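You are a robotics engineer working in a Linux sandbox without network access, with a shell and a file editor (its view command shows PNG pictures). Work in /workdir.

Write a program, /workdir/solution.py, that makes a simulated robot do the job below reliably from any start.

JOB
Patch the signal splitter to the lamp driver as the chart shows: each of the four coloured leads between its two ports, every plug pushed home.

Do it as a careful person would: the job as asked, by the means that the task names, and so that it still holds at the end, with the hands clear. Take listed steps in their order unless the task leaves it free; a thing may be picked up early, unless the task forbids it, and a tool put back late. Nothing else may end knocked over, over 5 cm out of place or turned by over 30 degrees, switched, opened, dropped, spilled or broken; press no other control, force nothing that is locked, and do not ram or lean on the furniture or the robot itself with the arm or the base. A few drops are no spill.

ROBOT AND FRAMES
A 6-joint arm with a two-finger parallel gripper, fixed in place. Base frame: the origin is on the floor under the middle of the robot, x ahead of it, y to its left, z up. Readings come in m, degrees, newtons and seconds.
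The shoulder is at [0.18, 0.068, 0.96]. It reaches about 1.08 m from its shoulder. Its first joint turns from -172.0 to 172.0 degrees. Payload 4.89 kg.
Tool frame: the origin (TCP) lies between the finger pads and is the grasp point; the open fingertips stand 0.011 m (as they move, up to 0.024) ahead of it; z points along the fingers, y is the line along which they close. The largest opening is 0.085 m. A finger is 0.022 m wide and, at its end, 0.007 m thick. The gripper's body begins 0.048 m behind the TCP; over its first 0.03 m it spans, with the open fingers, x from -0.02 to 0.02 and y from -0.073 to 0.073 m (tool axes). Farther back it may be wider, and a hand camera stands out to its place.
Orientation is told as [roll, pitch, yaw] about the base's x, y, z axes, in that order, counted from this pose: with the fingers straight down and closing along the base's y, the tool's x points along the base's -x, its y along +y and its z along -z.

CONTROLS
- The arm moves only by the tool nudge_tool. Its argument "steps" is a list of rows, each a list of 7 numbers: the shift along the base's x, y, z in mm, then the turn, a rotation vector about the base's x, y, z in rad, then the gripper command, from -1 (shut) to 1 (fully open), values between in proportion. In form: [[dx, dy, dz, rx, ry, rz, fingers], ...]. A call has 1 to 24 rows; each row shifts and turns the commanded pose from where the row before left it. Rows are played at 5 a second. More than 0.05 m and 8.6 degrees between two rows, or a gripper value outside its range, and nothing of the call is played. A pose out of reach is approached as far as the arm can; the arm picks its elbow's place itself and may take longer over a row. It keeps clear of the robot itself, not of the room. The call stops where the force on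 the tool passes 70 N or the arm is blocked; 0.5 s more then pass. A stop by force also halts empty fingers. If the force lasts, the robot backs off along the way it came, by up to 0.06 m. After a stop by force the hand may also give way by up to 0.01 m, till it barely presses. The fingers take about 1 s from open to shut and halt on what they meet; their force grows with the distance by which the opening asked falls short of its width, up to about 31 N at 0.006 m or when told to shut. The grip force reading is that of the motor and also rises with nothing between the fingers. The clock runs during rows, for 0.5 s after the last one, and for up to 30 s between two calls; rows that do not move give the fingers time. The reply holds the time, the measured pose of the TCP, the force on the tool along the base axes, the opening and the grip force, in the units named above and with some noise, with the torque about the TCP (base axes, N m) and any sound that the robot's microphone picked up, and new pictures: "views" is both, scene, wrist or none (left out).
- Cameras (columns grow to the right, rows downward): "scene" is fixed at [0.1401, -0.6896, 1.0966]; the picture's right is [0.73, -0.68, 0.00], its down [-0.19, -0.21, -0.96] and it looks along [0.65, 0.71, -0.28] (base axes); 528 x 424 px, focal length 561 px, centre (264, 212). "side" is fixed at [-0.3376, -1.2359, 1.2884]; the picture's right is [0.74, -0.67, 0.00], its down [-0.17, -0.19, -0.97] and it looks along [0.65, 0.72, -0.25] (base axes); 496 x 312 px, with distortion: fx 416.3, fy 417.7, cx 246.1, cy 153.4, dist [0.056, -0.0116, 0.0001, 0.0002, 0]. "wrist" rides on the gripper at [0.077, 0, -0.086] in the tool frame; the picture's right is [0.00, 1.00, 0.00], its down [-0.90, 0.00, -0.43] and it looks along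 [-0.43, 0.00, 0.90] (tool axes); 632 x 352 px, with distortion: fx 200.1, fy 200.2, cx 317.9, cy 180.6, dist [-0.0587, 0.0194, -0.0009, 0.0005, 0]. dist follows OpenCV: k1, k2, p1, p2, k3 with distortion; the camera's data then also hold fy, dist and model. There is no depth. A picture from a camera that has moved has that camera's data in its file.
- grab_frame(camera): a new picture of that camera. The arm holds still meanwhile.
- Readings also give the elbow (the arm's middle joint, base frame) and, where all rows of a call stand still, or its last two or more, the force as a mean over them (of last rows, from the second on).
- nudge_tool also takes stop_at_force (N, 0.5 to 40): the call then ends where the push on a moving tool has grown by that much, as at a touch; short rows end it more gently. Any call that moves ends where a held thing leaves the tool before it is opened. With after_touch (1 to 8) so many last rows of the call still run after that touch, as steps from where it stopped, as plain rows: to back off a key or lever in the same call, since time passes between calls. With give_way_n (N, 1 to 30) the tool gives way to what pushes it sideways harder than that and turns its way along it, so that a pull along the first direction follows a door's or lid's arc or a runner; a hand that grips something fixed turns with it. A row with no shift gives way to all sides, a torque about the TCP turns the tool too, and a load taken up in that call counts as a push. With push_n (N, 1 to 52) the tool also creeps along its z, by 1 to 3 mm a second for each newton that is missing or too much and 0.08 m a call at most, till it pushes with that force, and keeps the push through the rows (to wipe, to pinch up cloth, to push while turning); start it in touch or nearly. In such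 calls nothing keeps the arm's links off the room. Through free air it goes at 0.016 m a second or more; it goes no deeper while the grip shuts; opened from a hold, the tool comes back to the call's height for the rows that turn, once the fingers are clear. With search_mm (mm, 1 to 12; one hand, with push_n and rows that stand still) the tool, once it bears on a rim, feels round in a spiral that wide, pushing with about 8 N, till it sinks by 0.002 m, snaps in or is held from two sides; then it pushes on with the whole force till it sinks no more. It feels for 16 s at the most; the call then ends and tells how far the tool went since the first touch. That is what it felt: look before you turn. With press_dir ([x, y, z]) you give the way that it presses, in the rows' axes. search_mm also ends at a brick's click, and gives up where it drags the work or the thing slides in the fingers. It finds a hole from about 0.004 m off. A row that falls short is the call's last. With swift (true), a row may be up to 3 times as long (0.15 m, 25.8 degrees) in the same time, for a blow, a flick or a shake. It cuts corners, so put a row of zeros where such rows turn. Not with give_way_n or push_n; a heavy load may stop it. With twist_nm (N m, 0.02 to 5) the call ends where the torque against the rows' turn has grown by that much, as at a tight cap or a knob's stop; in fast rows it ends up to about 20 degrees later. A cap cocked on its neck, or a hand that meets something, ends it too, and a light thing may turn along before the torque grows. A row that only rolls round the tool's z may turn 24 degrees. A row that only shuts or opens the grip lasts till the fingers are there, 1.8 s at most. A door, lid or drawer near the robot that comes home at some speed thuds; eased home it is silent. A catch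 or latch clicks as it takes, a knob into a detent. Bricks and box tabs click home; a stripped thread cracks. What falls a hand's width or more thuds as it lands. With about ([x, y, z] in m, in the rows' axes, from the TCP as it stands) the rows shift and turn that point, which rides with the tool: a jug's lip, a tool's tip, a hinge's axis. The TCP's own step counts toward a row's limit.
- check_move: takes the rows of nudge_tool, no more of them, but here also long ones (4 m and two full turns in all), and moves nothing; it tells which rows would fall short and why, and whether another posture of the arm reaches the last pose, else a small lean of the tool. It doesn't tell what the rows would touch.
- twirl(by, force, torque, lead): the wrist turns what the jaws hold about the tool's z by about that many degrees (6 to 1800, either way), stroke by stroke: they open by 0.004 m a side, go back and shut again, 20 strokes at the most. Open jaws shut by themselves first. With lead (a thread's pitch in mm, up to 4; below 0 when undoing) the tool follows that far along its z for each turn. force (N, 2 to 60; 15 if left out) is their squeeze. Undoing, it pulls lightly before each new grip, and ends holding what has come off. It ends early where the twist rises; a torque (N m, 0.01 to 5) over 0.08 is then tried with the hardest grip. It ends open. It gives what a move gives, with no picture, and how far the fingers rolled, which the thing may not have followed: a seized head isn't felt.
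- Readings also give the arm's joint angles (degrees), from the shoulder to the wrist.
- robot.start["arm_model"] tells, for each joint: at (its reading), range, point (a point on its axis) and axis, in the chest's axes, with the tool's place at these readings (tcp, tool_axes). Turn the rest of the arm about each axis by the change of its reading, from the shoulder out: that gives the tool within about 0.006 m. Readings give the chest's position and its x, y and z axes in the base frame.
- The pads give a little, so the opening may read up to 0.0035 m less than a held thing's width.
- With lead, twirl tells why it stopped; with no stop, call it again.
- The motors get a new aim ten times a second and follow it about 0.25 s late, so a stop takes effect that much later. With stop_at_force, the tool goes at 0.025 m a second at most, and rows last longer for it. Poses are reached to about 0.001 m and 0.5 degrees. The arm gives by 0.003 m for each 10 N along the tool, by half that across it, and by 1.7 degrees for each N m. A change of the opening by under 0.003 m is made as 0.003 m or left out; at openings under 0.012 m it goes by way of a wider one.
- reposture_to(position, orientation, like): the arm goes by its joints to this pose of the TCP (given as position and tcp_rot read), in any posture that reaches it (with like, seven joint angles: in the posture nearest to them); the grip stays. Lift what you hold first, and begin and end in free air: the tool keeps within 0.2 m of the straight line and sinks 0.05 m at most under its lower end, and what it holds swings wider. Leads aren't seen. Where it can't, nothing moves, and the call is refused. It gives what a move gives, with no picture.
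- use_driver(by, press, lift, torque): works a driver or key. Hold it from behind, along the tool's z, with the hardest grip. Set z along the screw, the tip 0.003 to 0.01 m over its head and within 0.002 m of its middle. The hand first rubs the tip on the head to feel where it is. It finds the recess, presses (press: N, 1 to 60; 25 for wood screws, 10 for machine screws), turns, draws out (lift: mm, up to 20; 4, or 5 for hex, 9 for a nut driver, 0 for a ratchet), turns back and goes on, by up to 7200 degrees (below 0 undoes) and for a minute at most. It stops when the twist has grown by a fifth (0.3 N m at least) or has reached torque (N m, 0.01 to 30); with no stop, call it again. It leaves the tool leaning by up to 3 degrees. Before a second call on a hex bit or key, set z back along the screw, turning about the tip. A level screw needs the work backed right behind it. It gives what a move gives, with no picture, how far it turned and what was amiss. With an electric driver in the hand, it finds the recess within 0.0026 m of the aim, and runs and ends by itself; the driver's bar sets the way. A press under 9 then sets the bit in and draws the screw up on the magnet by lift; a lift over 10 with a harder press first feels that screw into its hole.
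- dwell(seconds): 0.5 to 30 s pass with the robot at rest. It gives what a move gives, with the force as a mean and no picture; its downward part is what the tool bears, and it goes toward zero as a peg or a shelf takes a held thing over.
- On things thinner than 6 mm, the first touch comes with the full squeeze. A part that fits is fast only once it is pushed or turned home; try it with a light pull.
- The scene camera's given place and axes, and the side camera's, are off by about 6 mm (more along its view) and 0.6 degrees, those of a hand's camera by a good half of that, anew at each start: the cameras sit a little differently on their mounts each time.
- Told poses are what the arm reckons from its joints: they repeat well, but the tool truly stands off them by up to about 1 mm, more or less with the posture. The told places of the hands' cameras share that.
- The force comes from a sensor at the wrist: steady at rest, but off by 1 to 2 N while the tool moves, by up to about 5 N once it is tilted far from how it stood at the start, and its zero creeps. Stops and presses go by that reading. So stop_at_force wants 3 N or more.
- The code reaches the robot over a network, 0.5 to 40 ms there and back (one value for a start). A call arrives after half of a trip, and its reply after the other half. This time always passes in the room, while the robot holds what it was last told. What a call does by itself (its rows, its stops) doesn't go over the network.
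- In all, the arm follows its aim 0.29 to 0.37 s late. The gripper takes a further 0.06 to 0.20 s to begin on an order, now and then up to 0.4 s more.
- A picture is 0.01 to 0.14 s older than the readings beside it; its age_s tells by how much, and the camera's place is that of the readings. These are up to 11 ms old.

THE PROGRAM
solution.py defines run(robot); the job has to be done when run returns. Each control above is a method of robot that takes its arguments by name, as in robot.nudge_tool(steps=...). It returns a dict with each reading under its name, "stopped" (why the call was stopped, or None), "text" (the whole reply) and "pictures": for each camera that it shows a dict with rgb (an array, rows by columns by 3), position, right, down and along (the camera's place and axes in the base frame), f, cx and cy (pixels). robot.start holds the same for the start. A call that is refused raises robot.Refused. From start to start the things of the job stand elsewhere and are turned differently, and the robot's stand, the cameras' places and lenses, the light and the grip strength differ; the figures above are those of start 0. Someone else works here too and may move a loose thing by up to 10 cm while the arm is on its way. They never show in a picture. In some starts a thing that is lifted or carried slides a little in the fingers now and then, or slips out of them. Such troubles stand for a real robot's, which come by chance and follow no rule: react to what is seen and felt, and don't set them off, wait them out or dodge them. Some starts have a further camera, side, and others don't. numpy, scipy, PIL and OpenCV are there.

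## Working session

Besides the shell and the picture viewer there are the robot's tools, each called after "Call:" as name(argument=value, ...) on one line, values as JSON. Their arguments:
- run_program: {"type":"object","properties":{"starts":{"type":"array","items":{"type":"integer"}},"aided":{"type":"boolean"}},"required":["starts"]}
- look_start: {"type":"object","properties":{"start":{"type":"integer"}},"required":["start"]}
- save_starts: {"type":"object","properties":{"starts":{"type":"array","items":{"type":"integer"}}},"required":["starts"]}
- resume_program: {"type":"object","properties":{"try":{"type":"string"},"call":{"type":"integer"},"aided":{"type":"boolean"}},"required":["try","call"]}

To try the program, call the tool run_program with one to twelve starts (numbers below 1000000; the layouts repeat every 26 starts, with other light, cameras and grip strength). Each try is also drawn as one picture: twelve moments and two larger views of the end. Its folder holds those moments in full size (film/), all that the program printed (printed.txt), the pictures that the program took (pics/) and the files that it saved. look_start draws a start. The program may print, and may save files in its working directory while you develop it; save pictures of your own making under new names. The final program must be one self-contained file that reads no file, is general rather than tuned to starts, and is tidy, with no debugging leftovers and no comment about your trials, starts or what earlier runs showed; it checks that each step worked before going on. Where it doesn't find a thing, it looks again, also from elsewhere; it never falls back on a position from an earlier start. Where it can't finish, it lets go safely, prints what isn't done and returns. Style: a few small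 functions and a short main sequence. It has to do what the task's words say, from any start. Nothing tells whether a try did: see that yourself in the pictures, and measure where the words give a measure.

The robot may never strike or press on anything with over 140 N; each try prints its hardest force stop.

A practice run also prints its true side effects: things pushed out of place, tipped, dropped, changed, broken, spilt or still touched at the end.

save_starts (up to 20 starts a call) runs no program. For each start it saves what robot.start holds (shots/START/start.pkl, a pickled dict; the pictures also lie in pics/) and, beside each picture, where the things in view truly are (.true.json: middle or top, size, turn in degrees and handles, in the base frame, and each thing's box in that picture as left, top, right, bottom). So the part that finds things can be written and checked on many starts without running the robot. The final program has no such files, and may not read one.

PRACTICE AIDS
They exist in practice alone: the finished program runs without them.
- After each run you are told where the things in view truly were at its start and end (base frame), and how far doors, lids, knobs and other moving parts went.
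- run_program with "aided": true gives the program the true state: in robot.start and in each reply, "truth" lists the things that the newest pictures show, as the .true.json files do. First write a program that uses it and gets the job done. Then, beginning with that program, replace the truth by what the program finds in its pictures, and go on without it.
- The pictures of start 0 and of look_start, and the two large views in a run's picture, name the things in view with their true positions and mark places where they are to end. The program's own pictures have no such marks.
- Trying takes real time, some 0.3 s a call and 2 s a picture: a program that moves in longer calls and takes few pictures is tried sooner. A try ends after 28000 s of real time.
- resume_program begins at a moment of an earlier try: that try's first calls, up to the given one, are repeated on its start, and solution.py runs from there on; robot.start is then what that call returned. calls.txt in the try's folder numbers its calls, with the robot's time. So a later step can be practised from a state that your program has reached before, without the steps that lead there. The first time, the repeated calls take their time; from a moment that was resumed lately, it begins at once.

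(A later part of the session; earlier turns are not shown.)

```bash
cd /workdir && cat dev/p1.py dev/log.py
```

```text
"""Patch the signal splitter to the lamp driver as the chart shows.

The hand camera measures the ports and reads the chart. Each plug is then found, taken by its barrel, felt
into its port and pushed home, and a last look checks all eight. Lengths are in m, angles in degrees.
"""
import collections
import functools
import itertools

import cv2
import numpy as np
from scipy import ndimage
from scipy.optimize import least_squares
from scipy.spatial.transform import Rotation

UP = np.array([0.0, 0.0, 1.0])
TOOL_DOWN = np.diag([-1.0, 1.0, -1.0])
CAMERA_IN_TOOL = np.array([0.077, 0.0, -0.086])
TIP_LENGTH, WRIST_LENGTH, WRIST_REACH = 0.024, 0.242, 0.905
FULL_OPENING, PLUG_OPENING = 0.085, 0.026
CARRY_HEIGHT, MOST_ROUNDS = 0.105, 40
# Where the pin feels for a hole, as (to the right, up) from where it is expected.
FEEL_PATTERN = 0.001 * np.array([(0, 0), (0, 3.5), (0, -3.5), (0, 7), (0, -7), (3, 2), (-3, 2), (3, -2), (-3, -2)])
PORT_PITCH, PORT_HEIGHT = 0.052, 0.0335
PLUG_RADIUS, BARREL_LENGTH, PIN_LENGTH, LEAD_LENGTH = 0.008, 0.038, 0.030, 0.54
BOX_WIDTH, BOX_DEPTH, BOX_HEIGHT, BOX_SPACING = 0.216, 0.066, 0.060, 0.270
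# Places for a first look, as (ahead, to the left, up) from the arm's first joint.
OVERVIEWS = [(0.49, 0.0, 0.06), (0.44, 0.08, 0.12), (0.52, -0.08, 0.04), (0.36, 0.0, 0.16)]
# Looks at the bench, as (back from the ports, to either side, distance, slope).
SCANS = [(0.13, 0.2, 0.38, 12), (0.08, 0.28, 0.36, 4), (0.16, 0.12, 0.42, 18)]
# Tints as (log red/green, log green/blue), counted from the tint of the bench's wood.
TINTS = {"red": (0.8, -0.1), "yellow": (0.0, 0.8), "green": (-0.68, 0.13), "blue": (-0.54, -0.76)}
PLAIN_TINTS = [(0.0, 0.0), (-0.17, -0.25), (0.1, 0.08)]


class Trouble(Exception):
    """A step did not work."""


def heading(yaw):
    """The level unit vector at this yaw (degrees)."""
    return np.array([np.cos(np.radians(yaw)), np.sin(np.radians(yaw)), 0.0])


def yaw_of(vector):
    return np.degrees(np.arctan2(vector[1], vector[0]))


def attitude(yaw, lean=0.0, roll=0.0):
    """Tool axes facing yaw; lean swings the fingers ahead, roll swings them to the left."""
    return Rotation.from_euler("yxz", [-lean, roll, yaw], degrees=True).as_matrix() @ TOOL_DOWN


class View:
    """A picture of the hand camera with its geometry; mount corrects the camera's told pose."""

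    def __init__(self, picture, mount=np.zeros(6)):
        self.picture, self.rgb = picture, picture["rgb"]
        told = np.array([picture["right"], picture["down"], picture["along"]])
        self.axes = Rotation.from_rotvec(mount[3:]).as_matrix() @ told
        self.eye = np.array(picture["position"]) + mount[:3] @ told
        self.focal = np.array([picture["f"], picture.get("fy", picture["f"])])
        self.centre = np.array([picture["cx"], picture["cy"]])
        self.dist = np.array(picture.get("dist", np.zeros(5)), float)

    def project(self, points):
        q = (np.asarray(points) - self.eye) @ self.axes.T
        depth = np.maximum(q[..., 2], 1e-3)
        x, y = q[..., 0] / depth, q[..., 1] / depth
        k1, k2, p1, p2, k3 = self.dist
        r = np.minimum(x * x + y * y, 9.0)
        s = 1 + r * (k1 + r * (k2 + r * k3))
        bent = [x * s + 2 * p1 * x * y + p2 * (r + 2 * x * x), y * s + p1 * (r + 2 * y * y) + 2 * p2 * x * y]
        return np.stack(bent, -1) * self.focal + self.centre

    def rays(self, pixels):
        flat = (np.reshape(pixels, (-1, 1, 2)) - self.centre) / self.focal
        flat = cv2.undistortPointsIter(flat, np.eye(3), self.dist, None, None, (3, 30, 1e-9))[:, 0]
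        rays = np.c_[flat, np.ones(len(flat))] @ self.axes
        return rays / np.linalg.norm(rays, axis=1, keepdims=True)

    def sample(self, image, points):
        """What the image holds at a grid of places."""
        pixels = self.project(points).astype(np.float32)
        return cv2.remap(image, pixels[..., 0], pixels[..., 1], cv2.INTER_LINEAR)

    def grey(self):
        return self.rgb.astype(np.float32).mean(2)

    def layers(self):
        """How much each pixel looks like each lead's colour, like wood, and like black."""
        logs = np.log(cv2.GaussianBlur(self.rgb.astype(np.float32), (0, 0), 0.6) + 14)
        tint = logs[..., :2] - logs[..., 1:]
        wooden = (np.abs(tint - (0.2, 0.28)) < 0.17).all(2) & (self.grey > 60)
        if wooden.sum() < 500:
            raise Trouble("the bench is not in view")
        tint -= np.median(tint[wooden], 0)
        far = np.array([np.linalg.norm(tint - t, axis=2) for t in [*TINTS.values(), *PLAIN_TINTS]])
        layers = {name: np.clip(0.5 + 1.5 * (np.delete(far, k, 0).min(0) - far[k]), 0, 1)
                  for k, name in enumerate(TINTS)}
        layers["wood"] = far[4] < 0.16
        layers["black"] = np.clip(2 - 3.3 * self.grey / np.median(self.grey[wooden]), 0, 1)
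        layers["black"] *= 1 - sum(layers[name] for name in TINTS).clip(0, 1)
        return {name: layer.astype(np.float32) for name, layer in layers.items()}


def grid(middle, across, down, size, step):
    """Places on a plane, laid out like the pixels of a picture of size (width, height) in m."""
    u, v = (np.arange(-round(s / 2 / step), round(s / 2 / step) + 1) * step for s in size)
    return middle + u[None, :, None] * across + v[:, None, None] * down


class Arm:
    """Moves to absolute poses and keeps the latest readings."""

    def __init__(self, robot):
        self.robot, self.reply = robot, robot.start
        self.opening, self.mount, self.snapped = FULL_OPENING, np.zeros(6), False
        self.pivot = robot.start["chest position"] + np.dot(robot.start["arm_model"]["point"][0],
                                                            robot.start["chest axes"])

    @property
    def place(self):
        return np.array(self.reply["position"])

    @property
    def axes(self):
        return Rotation.from_euler("xyz", self.reply["tcp_rot"], degrees=True).as_matrix() @ TOOL_DOWN

    @property
    def holding(self):
        return self.opening == 0 and self.reply["grip_width"] > 0.0015

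    def overreach(self, place, axes):
        """The level shift by which a pose lies beyond the arm's reach."""
        out = (place - WRIST_LENGTH * axes[:, 2] - self.pivot) * (1, 1, 0)
        return out * max(0.0, 1 - WRIST_REACH / np.linalg.norm(out))

    def play(self, rows, **options):
        """Play rows of shift (m) and turn (rad); false if they were stopped."""
        fingers = 2 * self.opening / FULL_OPENING - 1
        steps = [[*(1000 * float(v) for v in r[:3]), *map(float, r[3:]), fingers] for r in rows]
        while steps:
            now, steps = steps[:24], steps[24:]
            extra = {k: v for k, v in options.items() if k != "views" or not steps}
            self.reply = self.robot.nudge_tool(steps=now, **extra)
            self.snapped |= "snap" in str(self.reply.get("heard"))
            if self.reply["stopped"]:
                return False
        return True

    def shift(self, by, turn=np.zeros(3), step=0.04, rest=0, **options):
        count = int(max(np.linalg.norm(by) / step, np.linalg.norm(turn) / 0.14)) + 1
        return self.play([np.r_[by, turn] / count] * count + [np.zeros(6)] * rest, **options)

    def move(self, place, axes=None, **options):
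        """Go straight to a pose, turning the way round that the wrist allows."""
        axes = self.axes if axes is None else axes
        start, goal = (yaw_of(p - self.pivot) + (yaw_of(a[:, 1]) - yaw_of(p - self.pivot) + 90) % 360 - 180
                       for p, a in ((self.place, self.axes), (place, axes)))
        if abs(goal - start) > 150:
            self.move((self.place + place) / 2, attitude((start + goal) / 2))
        return self.shift(place - self.place, Rotation.from_matrix(axes @ self.axes.T).as_rotvec(), **options)

    def fingers(self, opening):
        """Open or shut the fingers, and tell the width that they have then."""
        self.opening = opening
        self.play([np.zeros(6)] * 3)
        return self.reply["grip_width"]

    def view(self):
        picture = self.reply.get("pictures", {}).get("wrist")
        return View(picture or self.robot.grab_frame(camera="wrist")["pictures"]["wrist"], self.mount)

    def look(self, target, distance, yaw, slope):
        """A picture of the target, taken facing yaw and slope degrees off straight down."""
        axes = attitude(self.turnable(target, yaw), slope - 12)
        sight = heading(yaw) * np.sin(np.radians(slope)) - UP * np.cos(np.radians(slope))
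        place = target - distance * sight - axes @ CAMERA_IN_TOOL
        self.move(place - self.overreach(place, axes), axes, rest=2, views="wrist")
        return self.view()

    def turnable(self, place, yaw):
        """The nearest yaw that the wrist can take at a place."""
        bearing = yaw_of(place - self.pivot)
        return bearing + np.clip((yaw - bearing + 180) % 360 - 180, -168, 168)


class Box:
    """A box with a row of four ports: the row's middle and the yaw at which a plug goes in."""

    def __init__(self, middle, yaw):
        self.middle, self.yaw = np.array(middle), yaw
        self.inward, self.right = heading(yaw), heading(yaw - 90)
        self.ports = self.middle + np.outer(np.arange(4) - 1.5, self.right) * PORT_PITCH


def blobs(mask, gap, core):
    """Pixel lists (column, row) of a mask's thick patches, the largest first."""
    closed = cv2.morphologyEx(mask.astype(np.uint8), cv2.MORPH_CLOSE, np.ones(gap))
    labels, _ = ndimage.label(ndimage.binary_opening(closed, np.ones((core, core))))
    sizes = np.bincount(labels.ravel())[1:]
    return [np.argwhere(labels == k + 1)[:, ::-1] for k in np.argsort(-sizes)[:5] if sizes[k] > 100]


def guess_splitter(views):
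    """Where the lines of sight to the largest blue thing meet."""
    patches = [blobs(view.layers["blue"] > 0.15, (5, 21), 11) for view in views]
    if not all(patches):
        raise Trouble("the splitter is not in view")
    sights = [view.rays(found[0].mean(0))[0] for view, found in zip(views, patches)]
    across = [np.eye(3) - np.outer(sight, sight) for sight in sights]
    point = np.linalg.solve(sum(across), sum(a @ view.eye for a, view in zip(across, views)))
    distance = np.linalg.norm(point - views[0].eye)
    width = np.ptp(patches[0][0][:, 0]) * distance / views[0].focal[0]
    if np.linalg.norm(across[0] @ (point - views[0].eye)) > 0.02 or not 0.8 < width / BOX_WIDTH < 1.7:
        raise Trouble("the splitter was not found")
    return Box(point - (0.02, 0, 0.015), 0.0)


def hole_map(view, box, middle, size, step):
    """Places on the box's face, and how much each looks like a dark hole in a light ring."""
    places = grid(middle, box.right, -UP, size, step)
    face = view.sample(view.grey, places)
    radius = np.linalg.norm(grid(np.zeros(3), box.right, UP, (0.016, 0.016), step), axis=2)
    pattern = np.clip((radius - 0.0025) / 0.0025, 0, 1).astype(np.float32)
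    score = cv2.matchTemplate(face, pattern, cv2.TM_CCOEFF_NORMED, mask=(radius <= 0.008).astype(np.float32))
    rim = len(pattern) // 2
    return places[rim:-rim, rim:-rim], np.nan_to_num(score, nan=0, posinf=0, neginf=0)


def find_box(view, guess):
    """The level row of four evenly spaced holes near the guess, or None."""
    places, score = hole_map(view, guess, guess.middle, (0.32, 0.16), 0.001)
    peaks = (score == ndimage.maximum_filter(score, 9)) & (score > 0.5)
    order = np.argsort(-score[peaks])[:40]
    rays, scores = places[peaks][order] - view.eye, score[peaks][order]
    level, best = rays / -rays[:, 2:], (2.6, None)
    for i, j in itertools.permutations(range(len(level)), 2):
        span = level[j] - level[i]
        if span @ guess.right < 0.9 * np.linalg.norm(span):
            continue
        spots = view.eye + level * 3 * PORT_PITCH / np.linalg.norm(span)
        box = Box((spots[i] + spots[j]) / 2, yaw_of(span) + 90)
        gaps = np.linalg.norm(spots[None] - box.ports[:, None], axis=2)
        total = scores[gaps.argmin(1)].sum()
        if gaps.min(1).max() < 0.004 and np.linalg.norm(box.middle - guess.middle) < 0.09 and total > best[0]:
            best = total, box
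    return best[1]


def hole_pixel(view, box, port):
    """Where exactly a port shows in the picture, or None if it doesn't."""
    places, score = hole_map(view, box, port, (0.03, 0.03), 0.0005)
    i, j = np.unravel_index(score.argmax(), score.shape)
    if score[i, j] < 0.75 or not (0 < i < len(score) - 1 and 0 < j < len(score) - 1):
        return None
    weights = np.maximum(score - score[i, j] + 0.15, 0)
    return view.project(np.tensordot(weights, places, 2) / weights.sum())


def calibrate(views, boxes):
    """Fit the boxes and the camera's mount together to the holes seen from all sides."""
    def unpack(x):
        return [Box(x[k:k + 3], x[k + 3]) for k in (6, 10)]

    def misfit(x):
        fitted, posed = unpack(x), [View(view.picture, x[:6]) for view in views]
        errors = [(posed[v].project(fitted[b].ports[k]) - pixel) / 0.25 for v, b, k, pixel in seen]
        return np.r_[np.ravel(errors), x[:3] / 0.003, x[3:6] / 0.006]

    x = np.r_[np.zeros(6), boxes[0].middle, boxes[0].yaw, boxes[1].middle, boxes[1].yaw]
    for _ in range(3):
        seen = [(v, b, k, hole_pixel(View(view.picture, x[:6]), box, box.ports[k]))
                for v, view in enumerate(views) for b, box in enumerate(unpack(x)) for k in range(4)]
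        seen = [s for s in seen if s[3] is not None]
        if min(sum(s[1] == b for s in seen) for b in (0, 1)) < 8:
            raise Trouble("the ports were not seen well enough")
        x = least_squares(misfit, x, loss="soft_l1", x_scale=np.r_[[0.001] * 9, 1, [0.001] * 3, 1]).x
    return unpack(x), x[:6]


# ---- development only
import pickle, time
class Logged:
    def __init__(s, robot):
        s.r = robot; s.start = robot.start; s.Refused = robot.Refused; s.log = [('start', {}, robot.start)]; s.out = open('trace.txt', 'w'); s.n = 0
    def __getattr__(s, name):
        def call(**k):
            L = getattr(s.r, name)(**k); s.n += 1
            s.log.append((name, k, L))
            st = np.array(k['steps']) if 'steps' in k else None
            print(s.n, name[:5], '' if st is None else f"{len(st)} {np.round(st[:, :3].sum(0), 1)} g{st[-1, 6]:.2f}", {a: b for a, b in k.items() if a != 'steps'}, '->', *[L.get(x) for x in ('t', 'position', 'tcp_rot', 'ft_force', 'moment', 'grip_width', 'gripper_force')], L.get('heard', ''), (L.get('stopped') or '')[:60], file=s.out, flush=True)
            return L
        return call
    def note(s, *a): print('   #', *a, file=s.out, flush=True)
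    def save(s):
        for _, _, L in s.log:
            for c in L.get('pictures', {}).values():
                c['png'] = cv2.imencode('.png', c.pop('rgb'))[1]
        pickle.dump(s.log, open('log.pkl', 'wb'))
_run = run
def run(robot):
    global NOTE
    np.set_printoptions(precision=4, suppress=True, linewidth=200, legacy='1.25')
    robot = Logged(robot); NOTE = robot.note
    try: _run(robot)
    finally: robot.save()
```

```bash
cd /workdir && cat dev/p2.py dev/p3.py; cat ev.py
```

```text
def word_shape(patch):
    """The ink of a patch (ink high), cut to its bounds and brought to a standard size."""
    ink = np.clip((patch - np.median(patch)) / (np.percentile(patch, 98) - np.median(patch) + 1), 0, 1)
    rows, columns = np.nonzero(ink > 0.45)
    if len(rows) < 10:
        raise Trouble("a label is blank")
    (top, foot), (left, right) = (np.percentile(v, [0.5, 99.5]).astype(int) for v in (rows, columns))
    shape = cv2.resize(ink[top:foot + 1, left:right + 1], (60, 16), interpolation=cv2.INTER_AREA)
    shape = cv2.GaussianBlur(shape, (0, 0), 1.2)
    return (shape - shape.mean()).ravel() / (shape.std() * shape.size ** 0.5 + 1e-6)


def port_labels(view, box, ink):
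    """The labels over a box's ports; ink is 1 for light print and -1 for dark."""
    patches = [grid(port + 0.0178 * UP, box.right, -UP, (0.05, 0.0145), 0.0005) for port in box.ports]
    return np.array([word_shape(ink * view.sample(view.grey, patch)) for patch in patches])


def chart_bars(view, box):
    """The chart's colours from the top down, and the map from (along a bar, row) to the face's plane."""
    def bar_ends(pixels):
        rays = view.rays(pixels)
        hits = view.eye + rays * ((box.middle - view.eye) @ box.inward / (rays @ box.inward))[:, None]
        flat = (hits - box.middle) @ np.array([box.right, -UP]).T
        along = np.linalg.eigh(np.cov(flat.T))[1][:, 1]
        reach = np.percentile((flat - flat.mean(0)) @ (along * np.sign(along[0])), [1, 99])
        return flat.mean(0) + np.outer(reach, along * np.sign(along[0]))

    found = [[(name, bar_ends(b)) for b in blobs(view.layers[name] > 0.3, (1, 27), 3)] for name in TINTS]
    model, best = np.array([(x, row) for row in range(4) for x in (0, 1)], float), (0.12, None, None)
    for bars in itertools.product(*found):
        bars = sorted(bars, key=lambda bar: bar[1][:, 1].mean())
        ends = np.vstack([bar[1] for bar in bars])
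        lengths = np.linalg.norm(ends[1::2] - ends[::2], axis=1)
        if ends[:, 1].max() < 0 and lengths.max() < 1.3 * lengths.min():
            mapping = cv2.findHomography(model, ends)[0]
            error = np.abs(cv2.perspectiveTransform(model[None], mapping)[0] - ends).max() / lengths.mean()
            if error < best[0] and np.ptp(ends[:, 1]) < 2 * lengths.mean():
                best = error, [bar[0] for bar in bars], mapping
    if best[1] is None:
        raise Trouble("the chart was not found")
    return best[1:]


def read_chart(view, box, labels):
    """For each colour, the numbers of its splitter port and its driver port."""
    colours, mapping = chart_bars(view, box)
    columns = []
    for names, (left, right) in zip(labels, [(-0.4, -0.06), (1.05, 1.78)]):
        words = []
        for row in range(4):
            patch = np.dstack(np.meshgrid(np.arange(left, right, 0.008), row + np.linspace(-0.47, 0.47, 34)))
            flat = cv2.perspectiveTransform(patch, mapping)
            words.append(word_shape(-view.sample(view.grey, box.middle + flat @ np.array([box.right, -UP]))))
        likeness = np.array(words) @ names.T
        ranked = sorted((likeness[range(4), order].sum(), order) for order in itertools.permutations(range(4)))
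        if ranked[-1][0] < 2.0 or ranked[-1][0] - ranked[-2][0] < 0.15:
            raise Trouble("the chart could not be read")
        columns.append(ranked[-1][1])
    return dict(zip(colours, zip(*columns)))


def find_boxes(arm, attempt):
    """Find and measure both boxes; gives them with the labels of their ports."""
    ahead, aside, height = OVERVIEWS[attempt]
    views = []
    for y in sorted((aside - 0.1, aside + 0.1), key=lambda y: abs(y - arm.place[1])):
        arm.move(arm.pivot + (ahead, y, height), attitude(0, 35), rest=2, views="wrist")
        views.append(arm.view())
    guess, boxes, views = guess_splitter(views), [], []
    for name in ("splitter", "driver"):
        views.append(arm.look(guess.middle, 0.25, guess.yaw, 58))
        boxes.append(find_box(views[-1], guess))
        if boxes[-1] is None:
            raise Trouble(f"the ports of the {name} were not found")
        guess = Box(boxes[0].middle + boxes[0].right * BOX_SPACING, boxes[0].yaw)
    close = []
    for box, side in zip(boxes[::-1], (1, -1)):
        views.append(arm.look(box.middle, 0.24, box.yaw + 40 * side, 50))
        views.append(arm.look(box.middle, 0.20, box.yaw, 70))
        close.insert(0, views[-1])
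        arm.move(box.middle - 0.07 * box.inward + 0.07 * UP, attitude(box.yaw, 10), rest=2, views="wrist")
        views += [arm.view(), arm.look(box.middle, 0.24, box.yaw - 40 * side, 50)]
    boxes, arm.mount = calibrate(views, boxes)
    return boxes, [port_labels(View(view.picture, arm.mount), box, ink)
                   for view, box, ink in zip(close, boxes, (1, -1))]


def survey(arm):
    """The bench, with the port that the chart gives for each end of each lead."""
    for attempt in range(len(OVERVIEWS)):
        try:
            boxes, labels = find_boxes(arm, attempt)
            bench = Bench(boxes)
            place = bench.middle - 0.2 * bench.inward - OVERVIEWS[attempt][1] * bench.right + 0.33 * UP
            arm.move(place, attitude(bench.yaw, 55), rest=2, views="wrist")
            chart = read_chart(arm.view(), boxes[0], labels)
            bench.ports = {(name, side): boxes[side].ports[chart[name][side]] for name in chart for side in (0, 1)}
            return bench
        except Trouble as trouble:
            print(f"Looking again: {trouble}.")
    raise Trouble("the boxes and the chart could not be made out")


class Solid:
    """An upright block on the bench: the middle of its foot, its yaw, and its length, width and height."""

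    def __init__(self, foot, yaw, size):
        self.size = np.array(size)
        self.axes = np.array([heading(yaw), heading(yaw + 90), UP])
        self.corners = foot + np.array([*itertools.product((-0.5, 0.5), (-0.5, 0.5), (0, 1))]) * size @ self.axes

    def gap(self, points):
        """How far points are from it."""
        outside = np.abs((points - self.corners.mean(0)) @ self.axes.T) - self.size / 2
        return np.linalg.norm(np.maximum(outside, 0), axis=-1)


class Bench:
    """The two boxes and the top they stand on. A lead's end is a pair (colour, box number)."""

    def __init__(self, boxes):
        self.boxes, self.ports, self.seated, self.home = boxes, {}, set(), set()
        self.middle = (boxes[0].middle + boxes[1].middle) / 2 - PORT_HEIGHT * UP
        self.yaw = (boxes[0].yaw + boxes[1].yaw) / 2
        self.inward, self.right = heading(self.yaw), heading(self.yaw - 90)

    def raised(self, place, height):
        """The place at this height over the bench."""
        return np.r_[place[:2], self.middle[2] + height]

    def distance(self, place):
        """How far in front of the ports a place is."""
        return (self.middle - place) @ self.inward

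    def solids(self):
        """The boxes and the seated plugs."""
        cases = [Solid(self.raised(box.middle + box.inward * BOX_DEPTH / 2, 0), box.yaw,
                       (BOX_DEPTH, BOX_WIDTH, BOX_HEIGHT)) for box in self.boxes]
        return cases + [Solid(self.ports[end] - self.inward * 0.024 - 0.009 * UP, self.yaw, (0.052, 0.02, 0.018))
                        for end in self.seated]

    def clearance(self, points):
        """How far points keep from the solids and from the room behind the boxes, where the chart stands."""
        behind = Solid(self.middle + self.inward * 0.255, self.yaw, (0.4, 0.66, 0.33))
        return min(solid.gap(points).min() for solid in self.solids() + [behind])


@functools.cache
def plug_patterns(step):
    """For each yaw, the patterns of a plug's barrel, its cord and its black collar."""
    places, patterns = grid(np.zeros(3), heading(0), heading(90), (0.096, 0.096), step), []
    for yaw in range(0, 360, round(step * 5000)):
        along, across = places @ heading(yaw), np.abs(places @ heading(yaw + 90))

        def patch(back, front, half):
            inside = np.minimum(np.minimum(along - back, front - along), half - across)
            return np.clip(0.5 + inside / step, 0, 1).astype(np.float32)

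        barrel = patch(-0.019, 0.019, 0.008)
        halo = patch(-0.029, 0.029, 0.014) - barrel
        collar = patch(-0.031, -0.02, 0.0045) - patch(0.02, 0.031, 0.0045)
        cord = patch(-0.045, -0.033, 0.005) - patch(0.033, 0.045, 0.005)
        patterns.append((yaw, barrel / barrel.sum() - halo / halo.sum(),
                         0.3 * cord / np.abs(cord).sum(), 0.3 * collar / np.abs(collar).sum()))
    return patterns


Spot = collections.namedtuple("Spot", "score place yaw")


class Plan:
    """A picture redrawn as a map of what lies on the bench."""

    def __init__(self, view, bench, middle, size, step):
        self.places = grid(bench.raised(middle, PLUG_RADIUS), heading(0), heading(90), size, step)
        self.step, seen = step, np.ones_like(view.grey)
        for solid in bench.solids():
            cv2.fillConvexPoly(seen, cv2.convexHull(view.project(solid.corners).round().astype(np.int32)), 0)
        self.layers = {name: view.sample(layer * seen, self.places) for name, layer in view.layers.items()}
        self.on_bench = cv2.blur(self.layers["wood"], (round(0.08 / step),) * 2) > 0.1

    def thick(self, colour):
        """A colour's layer without its cords."""
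        disc = cv2.getStructuringElement(cv2.MORPH_ELLIPSE, (round(0.0045 / self.step) * 2 + 1,) * 2)
        return cv2.morphologyEx(self.layers[colour], cv2.MORPH_OPEN, disc)

    def plugs(self, colour):
        """The likeliest loose plugs of a colour, the best first: the barrel's middle and the way the pin points."""
        layers = self.thick(colour), self.layers[colour], self.layers["black"]
        best, yaws = np.zeros(self.on_bench.shape), np.zeros(self.on_bench.shape)
        for yaw, *patterns in plug_patterns(self.step):
            score = sum(cv2.filter2D(layer, -1, pattern) for layer, pattern in zip(layers, patterns))
            yaws[score > best], best = yaw, np.maximum(best, score)
        peaks = (best == ndimage.maximum_filter(best, round(0.024 / self.step))) & (best > 0.35) & self.on_bench
        return sorted(map(Spot, best[peaks], self.places[peaks], yaws[peaks]), key=lambda plug: -plug.score)

    def cord(self, colour):
        """Spots along the plain stretches of a lead's cord."""
        points = self.places[(self.layers[colour] - self.thick(colour) > 0.35) & self.on_bench]
        left, spots = points, []
        while len(left):
            near = points[np.linalg.norm(points - left[0], axis=1) < 0.014]
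            left = left[np.linalg.norm(left - left[0], axis=1) > 0.008]
            spread, axes = np.linalg.eigh(np.cov(near[:, :2].T, bias=True))
            if spread[0] < 0.003 ** 2 and spread[1] > 0.006 ** 2:
                spots.append(Spot(1.0, near.mean(0), yaw_of(axes[:, 1])))
        return spots

    def cover(self, names, middle, yaw, size):
        """The area (square mm) that these layers cover within a rectangle."""
        cells = (grid(middle, heading(yaw), heading(yaw + 90), size, 0.001) - self.places[0, 0]) / self.step
        return sum(ndimage.map_coordinates(self.layers[name], [cells[..., 1], cells[..., 0]], order=1).sum()
                   for name in names)

    def litter(self, colour, middle, yaw, size):
        return self.cover([name for name in TINTS if name != colour], middle, yaw, size)


def plug_shift(view, colour, middle, ahead):
    """How far ahead of middle a plug's barrel is, told by the black collar behind it; None if no such plug shows."""
    along, shifts = np.arange(-0.037, -0.009, 0.0005), np.arange(-0.026, 0.016, 0.0005)
    top = np.interp(along, [-0.031, -0.0191, -0.019], [0.003, 0.0055, PLUG_RADIUS])
    collar, across = (along > -0.031) & (along < -0.019), np.cross(ahead, UP)
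    places = middle + (shifts[:, None] + along)[..., None] * ahead + top[:, None] * UP
    darkness = view.layers["black"] - view.layers[colour]
    lines = [view.sample(darkness, places + side * across) for side in (-0.0015, 0, 0.0015)]
    score = np.max([line[:, collar].mean(1) - line[:, ~collar].mean(1) for line in lines], 0)
    shift = shifts[score > score.max() - 0.04].mean() if score.max() > 0.8 else 0.0
    barrel = grid(middle + shift * ahead + 0.006 * UP, ahead, across, (0.03, 0.008), 0.001)
    NOTE('shift', round(float(score.max()), 2), round(shift * 1000, 1), round(float(view.sample(view.layers[colour], barrel).mean()), 2))
    return shift if view.sample(view.layers[colour], barrel).mean() > 0.15 else None
import sys,re,glob
run=sys.argv[1]
ds=[f'runs/{run}_start{s}' for s in sys.argv[2:]] or sorted(glob.glob(f'runs/{run}_start*'),key=lambda d:int(d.split('start')[1]))
for d in ds:
    n=0; out=''; pokes=0; sh=[]
    for l in open(d+'/trace.txt'):
        m=re.match(r'(\d+) ',l)
        if m:
            n=int(m.group(1))
            if 'stopped' in l and 'changed by' not in l: out+=f' <{n}:{l[l.index("stopped"):].strip()[-34:]}>'
            continue
        w=l.split()
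        if w[1]=='TAKE': out+=f' | {n}:{w[2][2]}{w[3][0]}'+('(-)' if l.strip().endswith('None') else ''); pokes=0
        elif w[1]=='poke': pokes+=1
        elif w[1]=='push':
            v=re.findall(r'-?\d+\.\d*',l); out+=(f' p{pokes}' if pokes>1 else '')+f' {"" if w[2]=="True" else "NOSNAP"}{-float(v[3]):.0f}N'; pokes=0
        elif w[1]=='shift':
            if float(w[2])<.8: out+=' s?'
            elif abs(float(w[3]))>3.4: out+=f' s{w[3]}'
        elif w[1]=='TROUBLE': out+=f' !{n}:'+l.split(')')[-1].strip()[-32:]
        elif w[1] in('TOW','REGRIP','draw','HAUL','CHECK','SWEEP'): out+=' '+w[1]
    print(d.split('start')[1],out)
```

Call:
run_program(starts=[76,55,67,51,63,54,57,64,58,59,61,75])

```text
start 76: the program ran to its end; ended at 645 s after 243 calls; force stops 0; side effects: none; picture: runs/015_start76/film.png
truly, at the start (base frame, m): blue patch lead middle [0.558, 0.012, 0.723]; blue plug middle [0.552, 0.287, 0.728], turned 1.0 degrees; blue plug middle [0.564, -0.263, 0.728], turned -179.0 degrees; red patch lead middle [0.599, 0.002, 0.723]; red plug middle [0.594, 0.277, 0.728], turned 1.0 degrees; red plug middle [0.599, -0.273, 0.728], turned 178.0 degrees; green patch lead middle [0.719, -0.126, 0.724]; green plug middle [0.76, 0.143, 0.728], turned -10.0 degrees; green plug middle [0.658, -0.389, 0.728], turned 156.0 degrees; yellow patch lead middle [0.719, 0.033, 0.724]; yellow plug middle [0.762, 0.303, 0.728], turned -9.0 degrees; yellow plug middle [0.631, -0.221, 0.728], turned 148.0 degrees
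truly, at the end (base frame, m): blue patch lead middle [0.632, -0.102, 0.743]; blue plug middle [0.76, 0.059, 0.754], turned -90.0 degrees; blue plug middle [0.76, -0.263, 0.754], turned -90.0 degrees; red patch lead middle [0.647, -0.027, 0.742]; red plug middle [0.76, 0.163, 0.754], turned -90.0 degrees; red plug middle [0.76, -0.211, 0.754], turned -90.0 degrees; green patch lead middle [0.62, -0.057, 0.739]; green plug middle [0.76, 0.007, 0.754], turned -90.0 degrees; green plug middle [0.76, -0.159, 0.754], turned -90.0 degrees; yellow patch lead middle [0.618, -0.001, 0.735]; yellow plug middle [0.76, 0.111, 0.754], turned 90.0 degrees; yellow plug middle [0.76, -0.107, 0.754], turned 91.0 degrees
Trying again: the pin did not find the hole.
All four leads are patched.

start 55: the program ran to its end; ended at 686 s after 239 calls; force stops 0; side effects: none; picture: runs/015_start55/film.png
truly, at the start (base frame, m): blue patch lead middle [0.591, 0.01, 0.723]; blue plug middle [0.596, 0.285, 0.728], turned -1.0 degrees; blue plug middle [0.586, -0.265, 0.728], turned 179.0 degrees; red patch lead middle [0.631, -0.142, 0.723]; red plug middle [0.651, 0.133, 0.728], turned -4.0 degrees; red plug middle [0.611, -0.416, 0.728], turned 176.0 degrees; green patch lead middle [0.794, -0.221, 0.725]; green plug middle [0.81, 0.053, 0.728], turned -4.0 degrees; green plug middle [0.772, -0.495, 0.728], turned 175.0 degrees; yellow patch lead middle [0.794, -0.124, 0.724]; yellow plug middle [0.803, 0.15, 0.728], turned -8.0 degrees; yellow plug middle [0.828, -0.395, 0.728], turned -167.0 degrees
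truly, at the end (base frame, m): blue patch lead middle [0.682, -0.142, 0.737]; blue plug middle [0.81, 0.009, 0.754], turned -90.0 degrees; blue plug middle [0.81, -0.313, 0.754], turned -91.0 degrees; red patch lead middle [0.699, -0.076, 0.739]; red plug middle [0.81, 0.113, 0.754], turned -89.0 degrees; red plug middle [0.81, -0.261, 0.754], turned -90.0 degrees; green patch lead middle [0.665, -0.114, 0.732]; green plug middle [0.81, -0.043, 0.754], turned -90.0 degrees; green plug middle [0.81, -0.209, 0.754], turned -90.0 degrees; yellow patch lead middle [0.735, -0.06, 0.816]; yellow plug middle [0.81, -0.157, 0.754], turned 89.0 degrees; yellow plug middle [0.81, 0.061, 0.754], turned 89.0 degrees
Trying again: the lead caught on something.
All four leads are patched.

start 67: the program ran to its end; ended at 610 s after 214 calls; force stops 0; side effects: none; picture: runs/015_start67/film.png
truly, at the start (base frame, m): blue patch lead middle [0.647, -0.041, 0.723]; blue plug middle [0.655, 0.234, 0.728], turned -2.0 degrees; blue plug middle [0.638, -0.315, 0.728], turned 178.0 degrees; red patch lead middle [0.72, 0.024, 0.723]; red plug middle [0.761, 0.296, 0.728], turned -9.0 degrees; red plug middle [0.679, -0.248, 0.728], turned 171.0 degrees; green patch lead middle [0.856, -0.182, 0.723]; green plug middle [0.853, 0.093, 0.728], turned 1.0 degrees; green plug middle [0.863, -0.457, 0.728], turned -179.0 degrees; yellow patch lead middle [0.818, -0.017, 0.723]; yellow plug middle [0.811, 0.258, 0.728], turned 1.0 degrees; yellow plug middle [0.824, -0.292, 0.728], turned -179.0 degrees
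truly, at the end (base frame, m): blue patch lead middle [0.733, -0.103, 0.739]; blue plug middle [0.86, 0.059, 0.754], turned -90.0 degrees; blue plug middle [0.86, -0.263, 0.754], turned -90.0 degrees; red patch lead middle [0.751, -0.026, 0.733]; red plug middle [0.86, 0.163, 0.754], turned -90.0 degrees; red plug middle [0.86, -0.211, 0.754], turned -90.0 degrees; green patch lead middle [0.714, -0.069, 0.733]; green plug middle [0.86, 0.007, 0.754], turned -90.0 degrees; green plug middle [0.86, -0.159, 0.754], turned -90.0 degrees; yellow patch lead middle [0.717, 0.003, 0.735]; yellow plug middle [0.86, 0.111, 0.754], turned -90.0 degrees; yellow plug middle [0.86, -0.107, 0.754], turned -90.0 degrees
All four leads are patched.

start 51: the program ran to its end; ended at 997 s after 359 calls; force stops 0; side effects: lp blue lead a on the floor; lp blue lead b on the floor; picture: runs/015_start51/film.png
truly, at the start (base frame, m): blue patch lead middle [0.754, -0.138, 0.723]; blue plug middle [0.698, 0.132, 0.728], turned 12.0 degrees; blue plug middle [0.81, -0.407, 0.728], turned -168.0 degrees; red patch lead middle [0.84, 0.101, 0.723]; red plug middle [0.786, 0.371, 0.728], turned 11.0 degrees; red plug middle [0.893, -0.168, 0.728], turned -168.0 degrees; green patch lead middle [0.842, -0.1, 0.723]; green plug middle [0.83, 0.175, 0.728], turned 2.0 degrees; green plug middle [0.855, -0.375, 0.728], turned -177.0 degrees; yellow patch lead middle [0.886, 0.008, 0.723]; yellow plug middle [0.907, 0.282, 0.728], turned -5.0 degrees; yellow plug middle [0.864, -0.266, 0.728], turned 175.0 degrees
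truly, at the end (base frame, m): blue patch lead middle [0.528, -0.347, 0.006]; blue plug middle [0.67, -0.579, 0.008], turned 24.0 degrees; blue plug middle [0.338, -0.149, 0.008], turned -135.0 degrees; red patch lead middle [0.8, 0.024, 0.754]; red plug middle [0.91, 0.213, 0.754], turned 91.0 degrees; red plug middle [0.91, -0.161, 0.754], turned 90.0 degrees; green patch lead middle [0.775, 0.0, 0.744]; green plug middle [0.91, 0.057, 0.754], turned -90.0 degrees; green plug middle [0.91, -0.109, 0.754], turned -90.0 degrees; yellow patch lead middle [0.772, 0.058, 0.736]; yellow plug middle [0.91, -0.057, 0.754], turned 91.0 degrees; yellow plug middle [0.91, 0.161, 0.754], turned 89.0 degrees
Trying again: the fingers met something on the way down.
Trying again: the fingers met something on the way down.
Trying again: the lead caught on something.
Trying again: the pin did not find the hole.
Trying again: the pin did not find the hole.
Trying again: a blue plug could not be made out.
Trying again: a blue plug could not be made out.
Trying again: a blue plug could not be made out.
Trying again: a blue plug could not be made out.
Trying again: a blue plug could not be made out.
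Trying again: a blue plug could not be made out.
Trying again: a blue plug could not be made out.
Trying again: a blue plug could not be made out.
Trying again: a blue plug could not be made out.
Trying again: a blue plug could not be made out.
Trying again: a blue plug could not be made out.
Trying again: a blue plug could not be made out.
Trying again: a blue plug could not be made out.
Trying again: a blue plug could not be made out.
Trying again: a blue plug could not be made out.
Trying again: a blue plug could not be made out.
Trying again: a blue plug could not be made out.
Trying again: a blue plug could not be made out.
Trying again: a blue plug could not be made out.
Trying again: a blue plug could not be made out.
Trying again: a blue plug could not be made out.
Trying again: a blue plug could not be made out.
Trying again: a blue plug could not be made out.
Trying again: a blue plug could not be made out.
Trying again: a blue plug could not be made out.
Trying again: a blue plug could not be made out.
Trying again: a blue plug could not be made out.
Not plugged home: blue at the splitter, blue at the driver.

start 63: the program ran to its end; ended at 491 s after 193 calls; force stops 0; side effects: none; picture: runs/015_start63/film.png
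truly, at the start (base frame, m): blue patch lead middle [0.651, 0.059, 0.723]; blue plug middle [0.651, 0.334, 0.728], turned 0.0 degrees; blue plug middle [0.652, -0.216, 0.728], turned -180.0 degrees; red patch lead middle [0.701, 0.078, 0.723]; red plug middle [0.687, 0.353, 0.728], turned 3.0 degrees; red plug middle [0.716, -0.196, 0.728], turned -177.0 degrees; green patch lead middle [0.743, -0.097, 0.724]; green plug middle [0.661, 0.165, 0.728], turned 16.0 degrees; green plug middle [0.79, -0.365, 0.728], turned -180.0 degrees; yellow patch lead middle [0.778, 0.1, 0.724]; yellow plug middle [0.804, 0.374, 0.728], turned -4.0 degrees; yellow plug middle [0.756, -0.173, 0.728], turned -177.0 degrees
truly, at the end (base frame, m): blue patch lead middle [0.733, -0.053, 0.736]; blue plug middle [0.86, 0.109, 0.754], turned -90.0 degrees; blue plug middle [0.86, -0.213, 0.754], turned -90.0 degrees; red patch lead middle [0.751, 0.025, 0.733]; red plug middle [0.86, 0.213, 0.754], turned -90.0 degrees; red plug middle [0.86, -0.161, 0.754], turned -90.0 degrees; green patch lead middle [0.712, -0.027, 0.737]; green plug middle [0.86, 0.057, 0.754], turned -90.0 degrees; green plug middle [0.86, -0.109, 0.754], turned -90.0 degrees; yellow patch lead middle [0.719, 0.041, 0.737]; yellow plug middle [0.86, 0.161, 0.754], turned -90.0 degrees; yellow plug middle [0.86, -0.057, 0.754], turned -90.0 degrees
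All four leads are patched.

start 54: the program ran to its end; ended at 530 s after 198 calls; force stops 0; side effects: none; picture: runs/015_start54/film.png
truly, at the start (base frame, m): blue patch lead middle [0.648, -0.031, 0.723]; blue plug middle [0.627, 0.243, 0.728], turned 4.0 degrees; blue plug middle [0.668, -0.306, 0.728], turned -176.0 degrees; red patch lead middle [0.694, 0.198, 0.723]; red plug middle [0.705, 0.472, 0.728], turned -2.0 degrees; red plug middle [0.684, -0.077, 0.728], turned 178.0 degrees; green patch lead middle [0.826, -0.064, 0.723]; green plug middle [0.856, 0.21, 0.728], turned -6.0 degrees; green plug middle [0.795, -0.337, 0.728], turned 174.0 degrees; yellow patch lead middle [0.811, 0.122, 0.723]; yellow plug middle [0.842, 0.396, 0.728], turned -7.0 degrees; yellow plug middle [0.78, -0.151, 0.728], turned 173.0 degrees
truly, at the end (base frame, m): blue patch lead middle [0.733, -0.001, 0.74]; blue plug middle [0.86, 0.159, 0.754], turned -90.0 degrees; blue plug middle [0.86, -0.163, 0.754], turned -90.0 degrees; red patch lead middle [0.751, 0.074, 0.733]; red plug middle [0.86, 0.263, 0.754], turned -90.0 degrees; red plug middle [0.86, -0.111, 0.754], turned -90.0 degrees; green patch lead middle [0.719, 0.043, 0.734]; green plug middle [0.86, 0.107, 0.754], turned -90.0 degrees; green plug middle [0.86, -0.059, 0.754], turned -90.0 degrees; yellow patch lead middle [0.716, 0.094, 0.735]; yellow plug middle [0.86, 0.211, 0.754], turned -90.0 degrees; yellow plug middle [0.86, -0.007, 0.754], turned -90.0 degrees; patch chart middle [1.115, -0.01, 0.877], turned -75.0 degrees
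All four leads are patched.

start 57: the program ran to its end; ended at 697 s after 260 calls; force stops 0; side effects: none; picture: runs/015_start57/film.png
truly, at the start (base frame, m): blue patch lead middle [0.54, -0.072, 0.724]; blue plug middle [0.588, 0.198, 0.728], turned -8.0 degrees; blue plug middle [0.505, -0.343, 0.728], turned 179.0 degrees; red patch lead middle [0.531, -0.146, 0.723]; red plug middle [0.531, 0.117, 0.728], turned -18.0 degrees; red plug middle [0.559, -0.413, 0.728], turned 172.0 degrees; green patch lead middle [0.659, -0.243, 0.724]; green plug middle [0.707, 0.026, 0.728], turned -7.0 degrees; green plug middle [0.628, -0.516, 0.728], turned 176.0 degrees; yellow patch lead middle [0.672, -0.052, 0.723]; yellow plug middle [0.652, 0.219, 0.728], turned 3.0 degrees; yellow plug middle [0.688, -0.324, 0.728], turned 177.0 degrees
truly, at the end (base frame, m): blue patch lead middle [0.588, -0.185, 0.743]; blue plug middle [0.71, -0.041, 0.754], turned 90.0 degrees; blue plug middle [0.71, -0.363, 0.754], turned 90.0 degrees; red patch lead middle [0.6, -0.131, 0.739]; red plug middle [0.71, 0.063, 0.754], turned -90.0 degrees; red plug middle [0.71, -0.311, 0.754], turned -90.0 degrees; green patch lead middle [0.563, -0.168, 0.735]; green plug middle [0.71, -0.093, 0.754], turned -90.0 degrees; green plug middle [0.71, -0.259, 0.754], turned -90.0 degrees; yellow patch lead middle [0.569, -0.098, 0.732]; yellow plug middle [0.71, 0.011, 0.754], turned -90.0 degrees; yellow plug middle [0.71, -0.207, 0.754], turned -90.0 degrees
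Trying again: the pin did not find the hole.
All four leads are patched.

start 64: the program ran to its end; ended at 941 s after 282 calls; force stops 0; side effects: none; picture: runs/015_start64/film.png
truly, at the start (base frame, m): blue patch lead middle [0.745, 0.05, 0.723]; blue plug middle [0.794, 0.32, 0.728], turned -11.0 degrees; blue plug middle [0.695, -0.221, 0.728], turned 169.0 degrees; red patch lead middle [0.747, -0.114, 0.724]; red plug middle [0.681, 0.15, 0.728], turned 24.0 degrees; red plug middle [0.76, -0.388, 0.728], turned 179.0 degrees; green patch lead middle [0.888, -0.167, 0.723]; green plug middle [0.877, 0.108, 0.728], turned 2.0 degrees; green plug middle [0.899, -0.442, 0.728], turned -178.0 degrees; yellow patch lead middle [0.874, -0.036, 0.723]; yellow plug middle [0.903, 0.238, 0.728], turned -6.0 degrees; yellow plug middle [0.843, -0.309, 0.728], turned 174.0 degrees
truly, at the end (base frame, m): blue patch lead middle [0.793, -0.09, 0.733]; blue plug middle [0.91, 0.059, 0.754], turned -90.0 degrees; blue plug middle [0.91, -0.263, 0.754], turned -90.0 degrees; red patch lead middle [0.797, -0.027, 0.738]; red plug middle [0.91, 0.163, 0.754], turned 91.0 degrees; red plug middle [0.91, -0.211, 0.754], turned 90.0 degrees; green patch lead middle [0.898, -0.092, 0.723]; green plug middle [0.876, 0.182, 0.728], turned 4.0 degrees; green plug middle [0.937, -0.363, 0.728], turned -164.0 degrees; yellow patch lead middle [0.775, -0.027, 0.736]; yellow plug middle [0.91, 0.111, 0.754], turned -90.0 degrees; yellow plug middle [0.91, -0.107, 0.754], turned -90.0 degrees
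Trying again: the fingers met something on the way down.
Trying again: the fingers met something on the way down.
Trying again: there is no room to take the green lead.
Trying again: there is no room to take the green lead.
Trying again: there is no room to take the green lead.
Trying again: there is no room to take the green lead.
Trying again: there is no room to take the green lead.
Trying again: a green plug could not be made out.
Trying again: there is no room to take the green lead.
Trying again: there is no room to take the green lead.
Trying again: there is no room to take the green lead.
Trying again: a green plug could not be made out.
Trying again: there is no room to take the green lead.
Trying again: a green plug could not be made out.
Trying again: there is no room to take the green lead.
Trying again: there is no room to take the green lead.
Trying again: there is no room to take the green lead.
Trying again: a green plug could not be made out.
Trying again: there is no room to take the green lead.
Trying again: a green plug could not be made out.
Trying again: there is no room to take the green lead.
Trying again: there is no room to take the green lead.
Trying again: there is no room to take the green lead.
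Trying again: a green plug could not be made out.
Trying again: there is no room to take the green lead.
Trying again: a green plug could not be made out.
Trying again: there is no room to take the green lead.
Trying again: there is no room to take the green lead.
Trying again: there is no room to take the green lead.
Trying again: a green plug could not be made out.
Trying again: there is no room to take the green lead.
Trying again: a green plug could not be made out.
Trying again: there is no room to take the green lead.
Not plugged home: green at the splitter, green at the driver.

start 58: the program ran to its end; ended at 628 s after 227 calls; force stops 0; side effects: none; picture: runs/015_start58/film.png
truly, at the start (base frame, m): blue patch lead middle [0.632, -0.052, 0.723]; blue plug middle [0.62, 0.223, 0.728], turned 2.0 degrees; blue plug middle [0.644, -0.327, 0.728], turned -178.0 degrees; red patch lead middle [0.721, 0.127, 0.723]; red plug middle [0.725, 0.402, 0.728], turned -1.0 degrees; red plug middle [0.719, -0.148, 0.728], turned 179.0 degrees; green patch lead middle [0.843, 0.09, 0.724]; green plug middle [0.86, 0.363, 0.728], turned -4.0 degrees; green plug middle [0.826, -0.184, 0.728], turned 178.0 degrees; yellow patch lead middle [0.852, -0.078, 0.725]; yellow plug middle [0.829, 0.196, 0.728], turned 9.0 degrees; yellow plug middle [0.855, -0.353, 0.728], turned 177.0 degrees
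truly, at the end (base frame, m): blue patch lead middle [0.732, -0.046, 0.739]; blue plug middle [0.86, 0.109, 0.754], turned -89.0 degrees; blue plug middle [0.86, -0.213, 0.754], turned -90.0 degrees; red patch lead middle [0.751, 0.025, 0.734]; red plug middle [0.86, 0.213, 0.754], turned -90.0 degrees; red plug middle [0.86, -0.161, 0.754], turned -90.0 degrees; green patch lead middle [0.725, -0.031, 0.754]; green plug middle [0.86, 0.057, 0.754], turned -90.0 degrees; green plug middle [0.86, -0.109, 0.754], turned -90.0 degrees; yellow patch lead middle [0.727, 0.036, 0.737]; yellow plug middle [0.86, 0.161, 0.754], turned 90.0 degrees; yellow plug middle [0.86, -0.057, 0.754], turned 91.0 degrees
All four leads are patched.

start 59: the program ran to its end; ended at 795 s after 282 calls; force stops 0; side effects: none; picture: runs/015_start59/film.png
truly, at the start (base frame, m): blue patch lead middle [0.688, -0.133, 0.723]; blue plug middle [0.625, 0.132, 0.728], turned 24.0 degrees; blue plug middle [0.711, -0.407, 0.728], turned -177.0 degrees; red patch lead middle [0.702, 0.077, 0.723]; red plug middle [0.68, 0.35, 0.728], turned 3.0 degrees; red plug middle [0.778, -0.182, 0.728], turned -150.0 degrees; green patch lead middle [0.779, -0.141, 0.723]; green plug middle [0.764, 0.134, 0.728], turned 3.0 degrees; green plug middle [0.795, -0.416, 0.728], turned -177.0 degrees; yellow patch lead middle [0.827, -0.006, 0.723]; yellow plug middle [0.836, 0.269, 0.728], turned -2.0 degrees; yellow plug middle [0.818, -0.281, 0.728], turned 178.0 degrees
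truly, at the end (base frame, m): blue patch lead middle [0.74, -0.099, 0.742]; blue plug middle [0.86, 0.059, 0.754], turned -90.0 degrees; blue plug middle [0.86, -0.263, 0.754], turned -90.0 degrees; red patch lead middle [0.747, -0.026, 0.746]; red plug middle [0.86, 0.163, 0.754], turned 91.0 degrees; red plug middle [0.86, -0.211, 0.754], turned 90.0 degrees; green patch lead middle [0.715, -0.071, 0.734]; green plug middle [0.86, 0.007, 0.754], turned -90.0 degrees; green plug middle [0.86, -0.159, 0.754], turned -90.0 degrees; yellow patch lead middle [0.717, 0.006, 0.734]; yellow plug middle [0.86, 0.111, 0.754], turned -90.0 degrees; yellow plug middle [0.86, -0.107, 0.754], turned -90.0 degrees
All four leads are patched.

start 61: the program ran to its end; ended at 623 s after 222 calls; force stops 0; side effects: none; picture: runs/015_start61/film.png
truly, at the start (base frame, m): blue patch lead middle [0.633, -0.141, 0.723]; blue plug middle [0.61, 0.127, 0.728], turned -6.0 degrees; blue plug middle [0.69, -0.408, 0.728], turned -172.0 degrees; red patch lead middle [0.643, 0.043, 0.724]; red plug middle [0.642, 0.318, 0.728], turned 1.0 degrees; red plug middle [0.644, -0.23, 0.728], turned -175.0 degrees; green patch lead middle [0.765, -0.138, 0.724]; green plug middle [0.778, 0.137, 0.728], turned -5.0 degrees; green plug middle [0.769, -0.413, 0.728], turned -177.0 degrees; yellow patch lead middle [0.768, 0.015, 0.723]; yellow plug middle [0.755, 0.289, 0.728], turned 3.0 degrees; yellow plug middle [0.789, -0.258, 0.728], turned -174.0 degrees
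truly, at the end (base frame, m): blue patch lead middle [0.683, -0.051, 0.739]; blue plug middle [0.81, 0.109, 0.754], turned -90.0 degrees; blue plug middle [0.81, -0.213, 0.754], turned -90.0 degrees; red patch lead middle [0.7, 0.028, 0.738]; red plug middle [0.81, 0.213, 0.754], turned -90.0 degrees; red plug middle [0.81, -0.161, 0.754], turned -90.0 degrees; green patch lead middle [0.67, -0.006, 0.732]; green plug middle [0.81, 0.057, 0.754], turned -90.0 degrees; green plug middle [0.81, -0.109, 0.754], turned -90.0 degrees; yellow patch lead middle [0.666, 0.056, 0.738]; yellow plug middle [0.81, 0.161, 0.754], turned -90.0 degrees; yellow plug middle [0.81, -0.057, 0.754], turned 62.0 degrees
All four leads are patched.

start 75: the program ran to its end; ended at 538 s after 205 calls; force stops 0; side effects: none; picture: runs/015_start75/film.png
truly, at the start (base frame, m): blue patch lead middle [0.63, -0.043, 0.723]; blue plug middle [0.613, 0.231, 0.728], turned -2.0 degrees; blue plug middle [0.648, -0.317, 0.728], turned -177.0 degrees; red patch lead middle [0.637, 0.098, 0.724]; red plug middle [0.639, 0.373, 0.728], turned 1.0 degrees; red plug middle [0.628, -0.176, 0.728], turned 179.0 degrees; green patch lead middle [0.71, 0.128, 0.723]; green plug middle [0.704, 0.403, 0.728], turned 1.0 degrees; green plug middle [0.716, -0.147, 0.728], turned -179.0 degrees; yellow patch lead middle [0.78, 0.065, 0.723]; yellow plug middle [0.781, 0.34, 0.728], turned 0.0 degrees; yellow plug middle [0.78, -0.21, 0.728], turned 180.0 degrees
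truly, at the end (base frame, m): blue patch lead middle [0.683, 0.0, 0.738]; blue plug middle [0.81, 0.159, 0.754], turned -90.0 degrees; blue plug middle [0.81, -0.163, 0.754], turned -90.0 degrees; red patch lead middle [0.699, 0.074, 0.741]; red plug middle [0.81, 0.263, 0.754], turned -90.0 degrees; red plug middle [0.81, -0.111, 0.754], turned -90.0 degrees; green patch lead middle [0.668, 0.044, 0.734]; green plug middle [0.81, 0.107, 0.754], turned -90.0 degrees; green plug middle [0.81, -0.059, 0.754], turned -90.0 degrees; yellow patch lead middle [0.667, 0.102, 0.733]; yellow plug middle [0.81, 0.211, 0.754], turned -90.0 degrees; yellow plug middle [0.81, -0.007, 0.754], turned -90.0 degrees
All four leads are patched.
```

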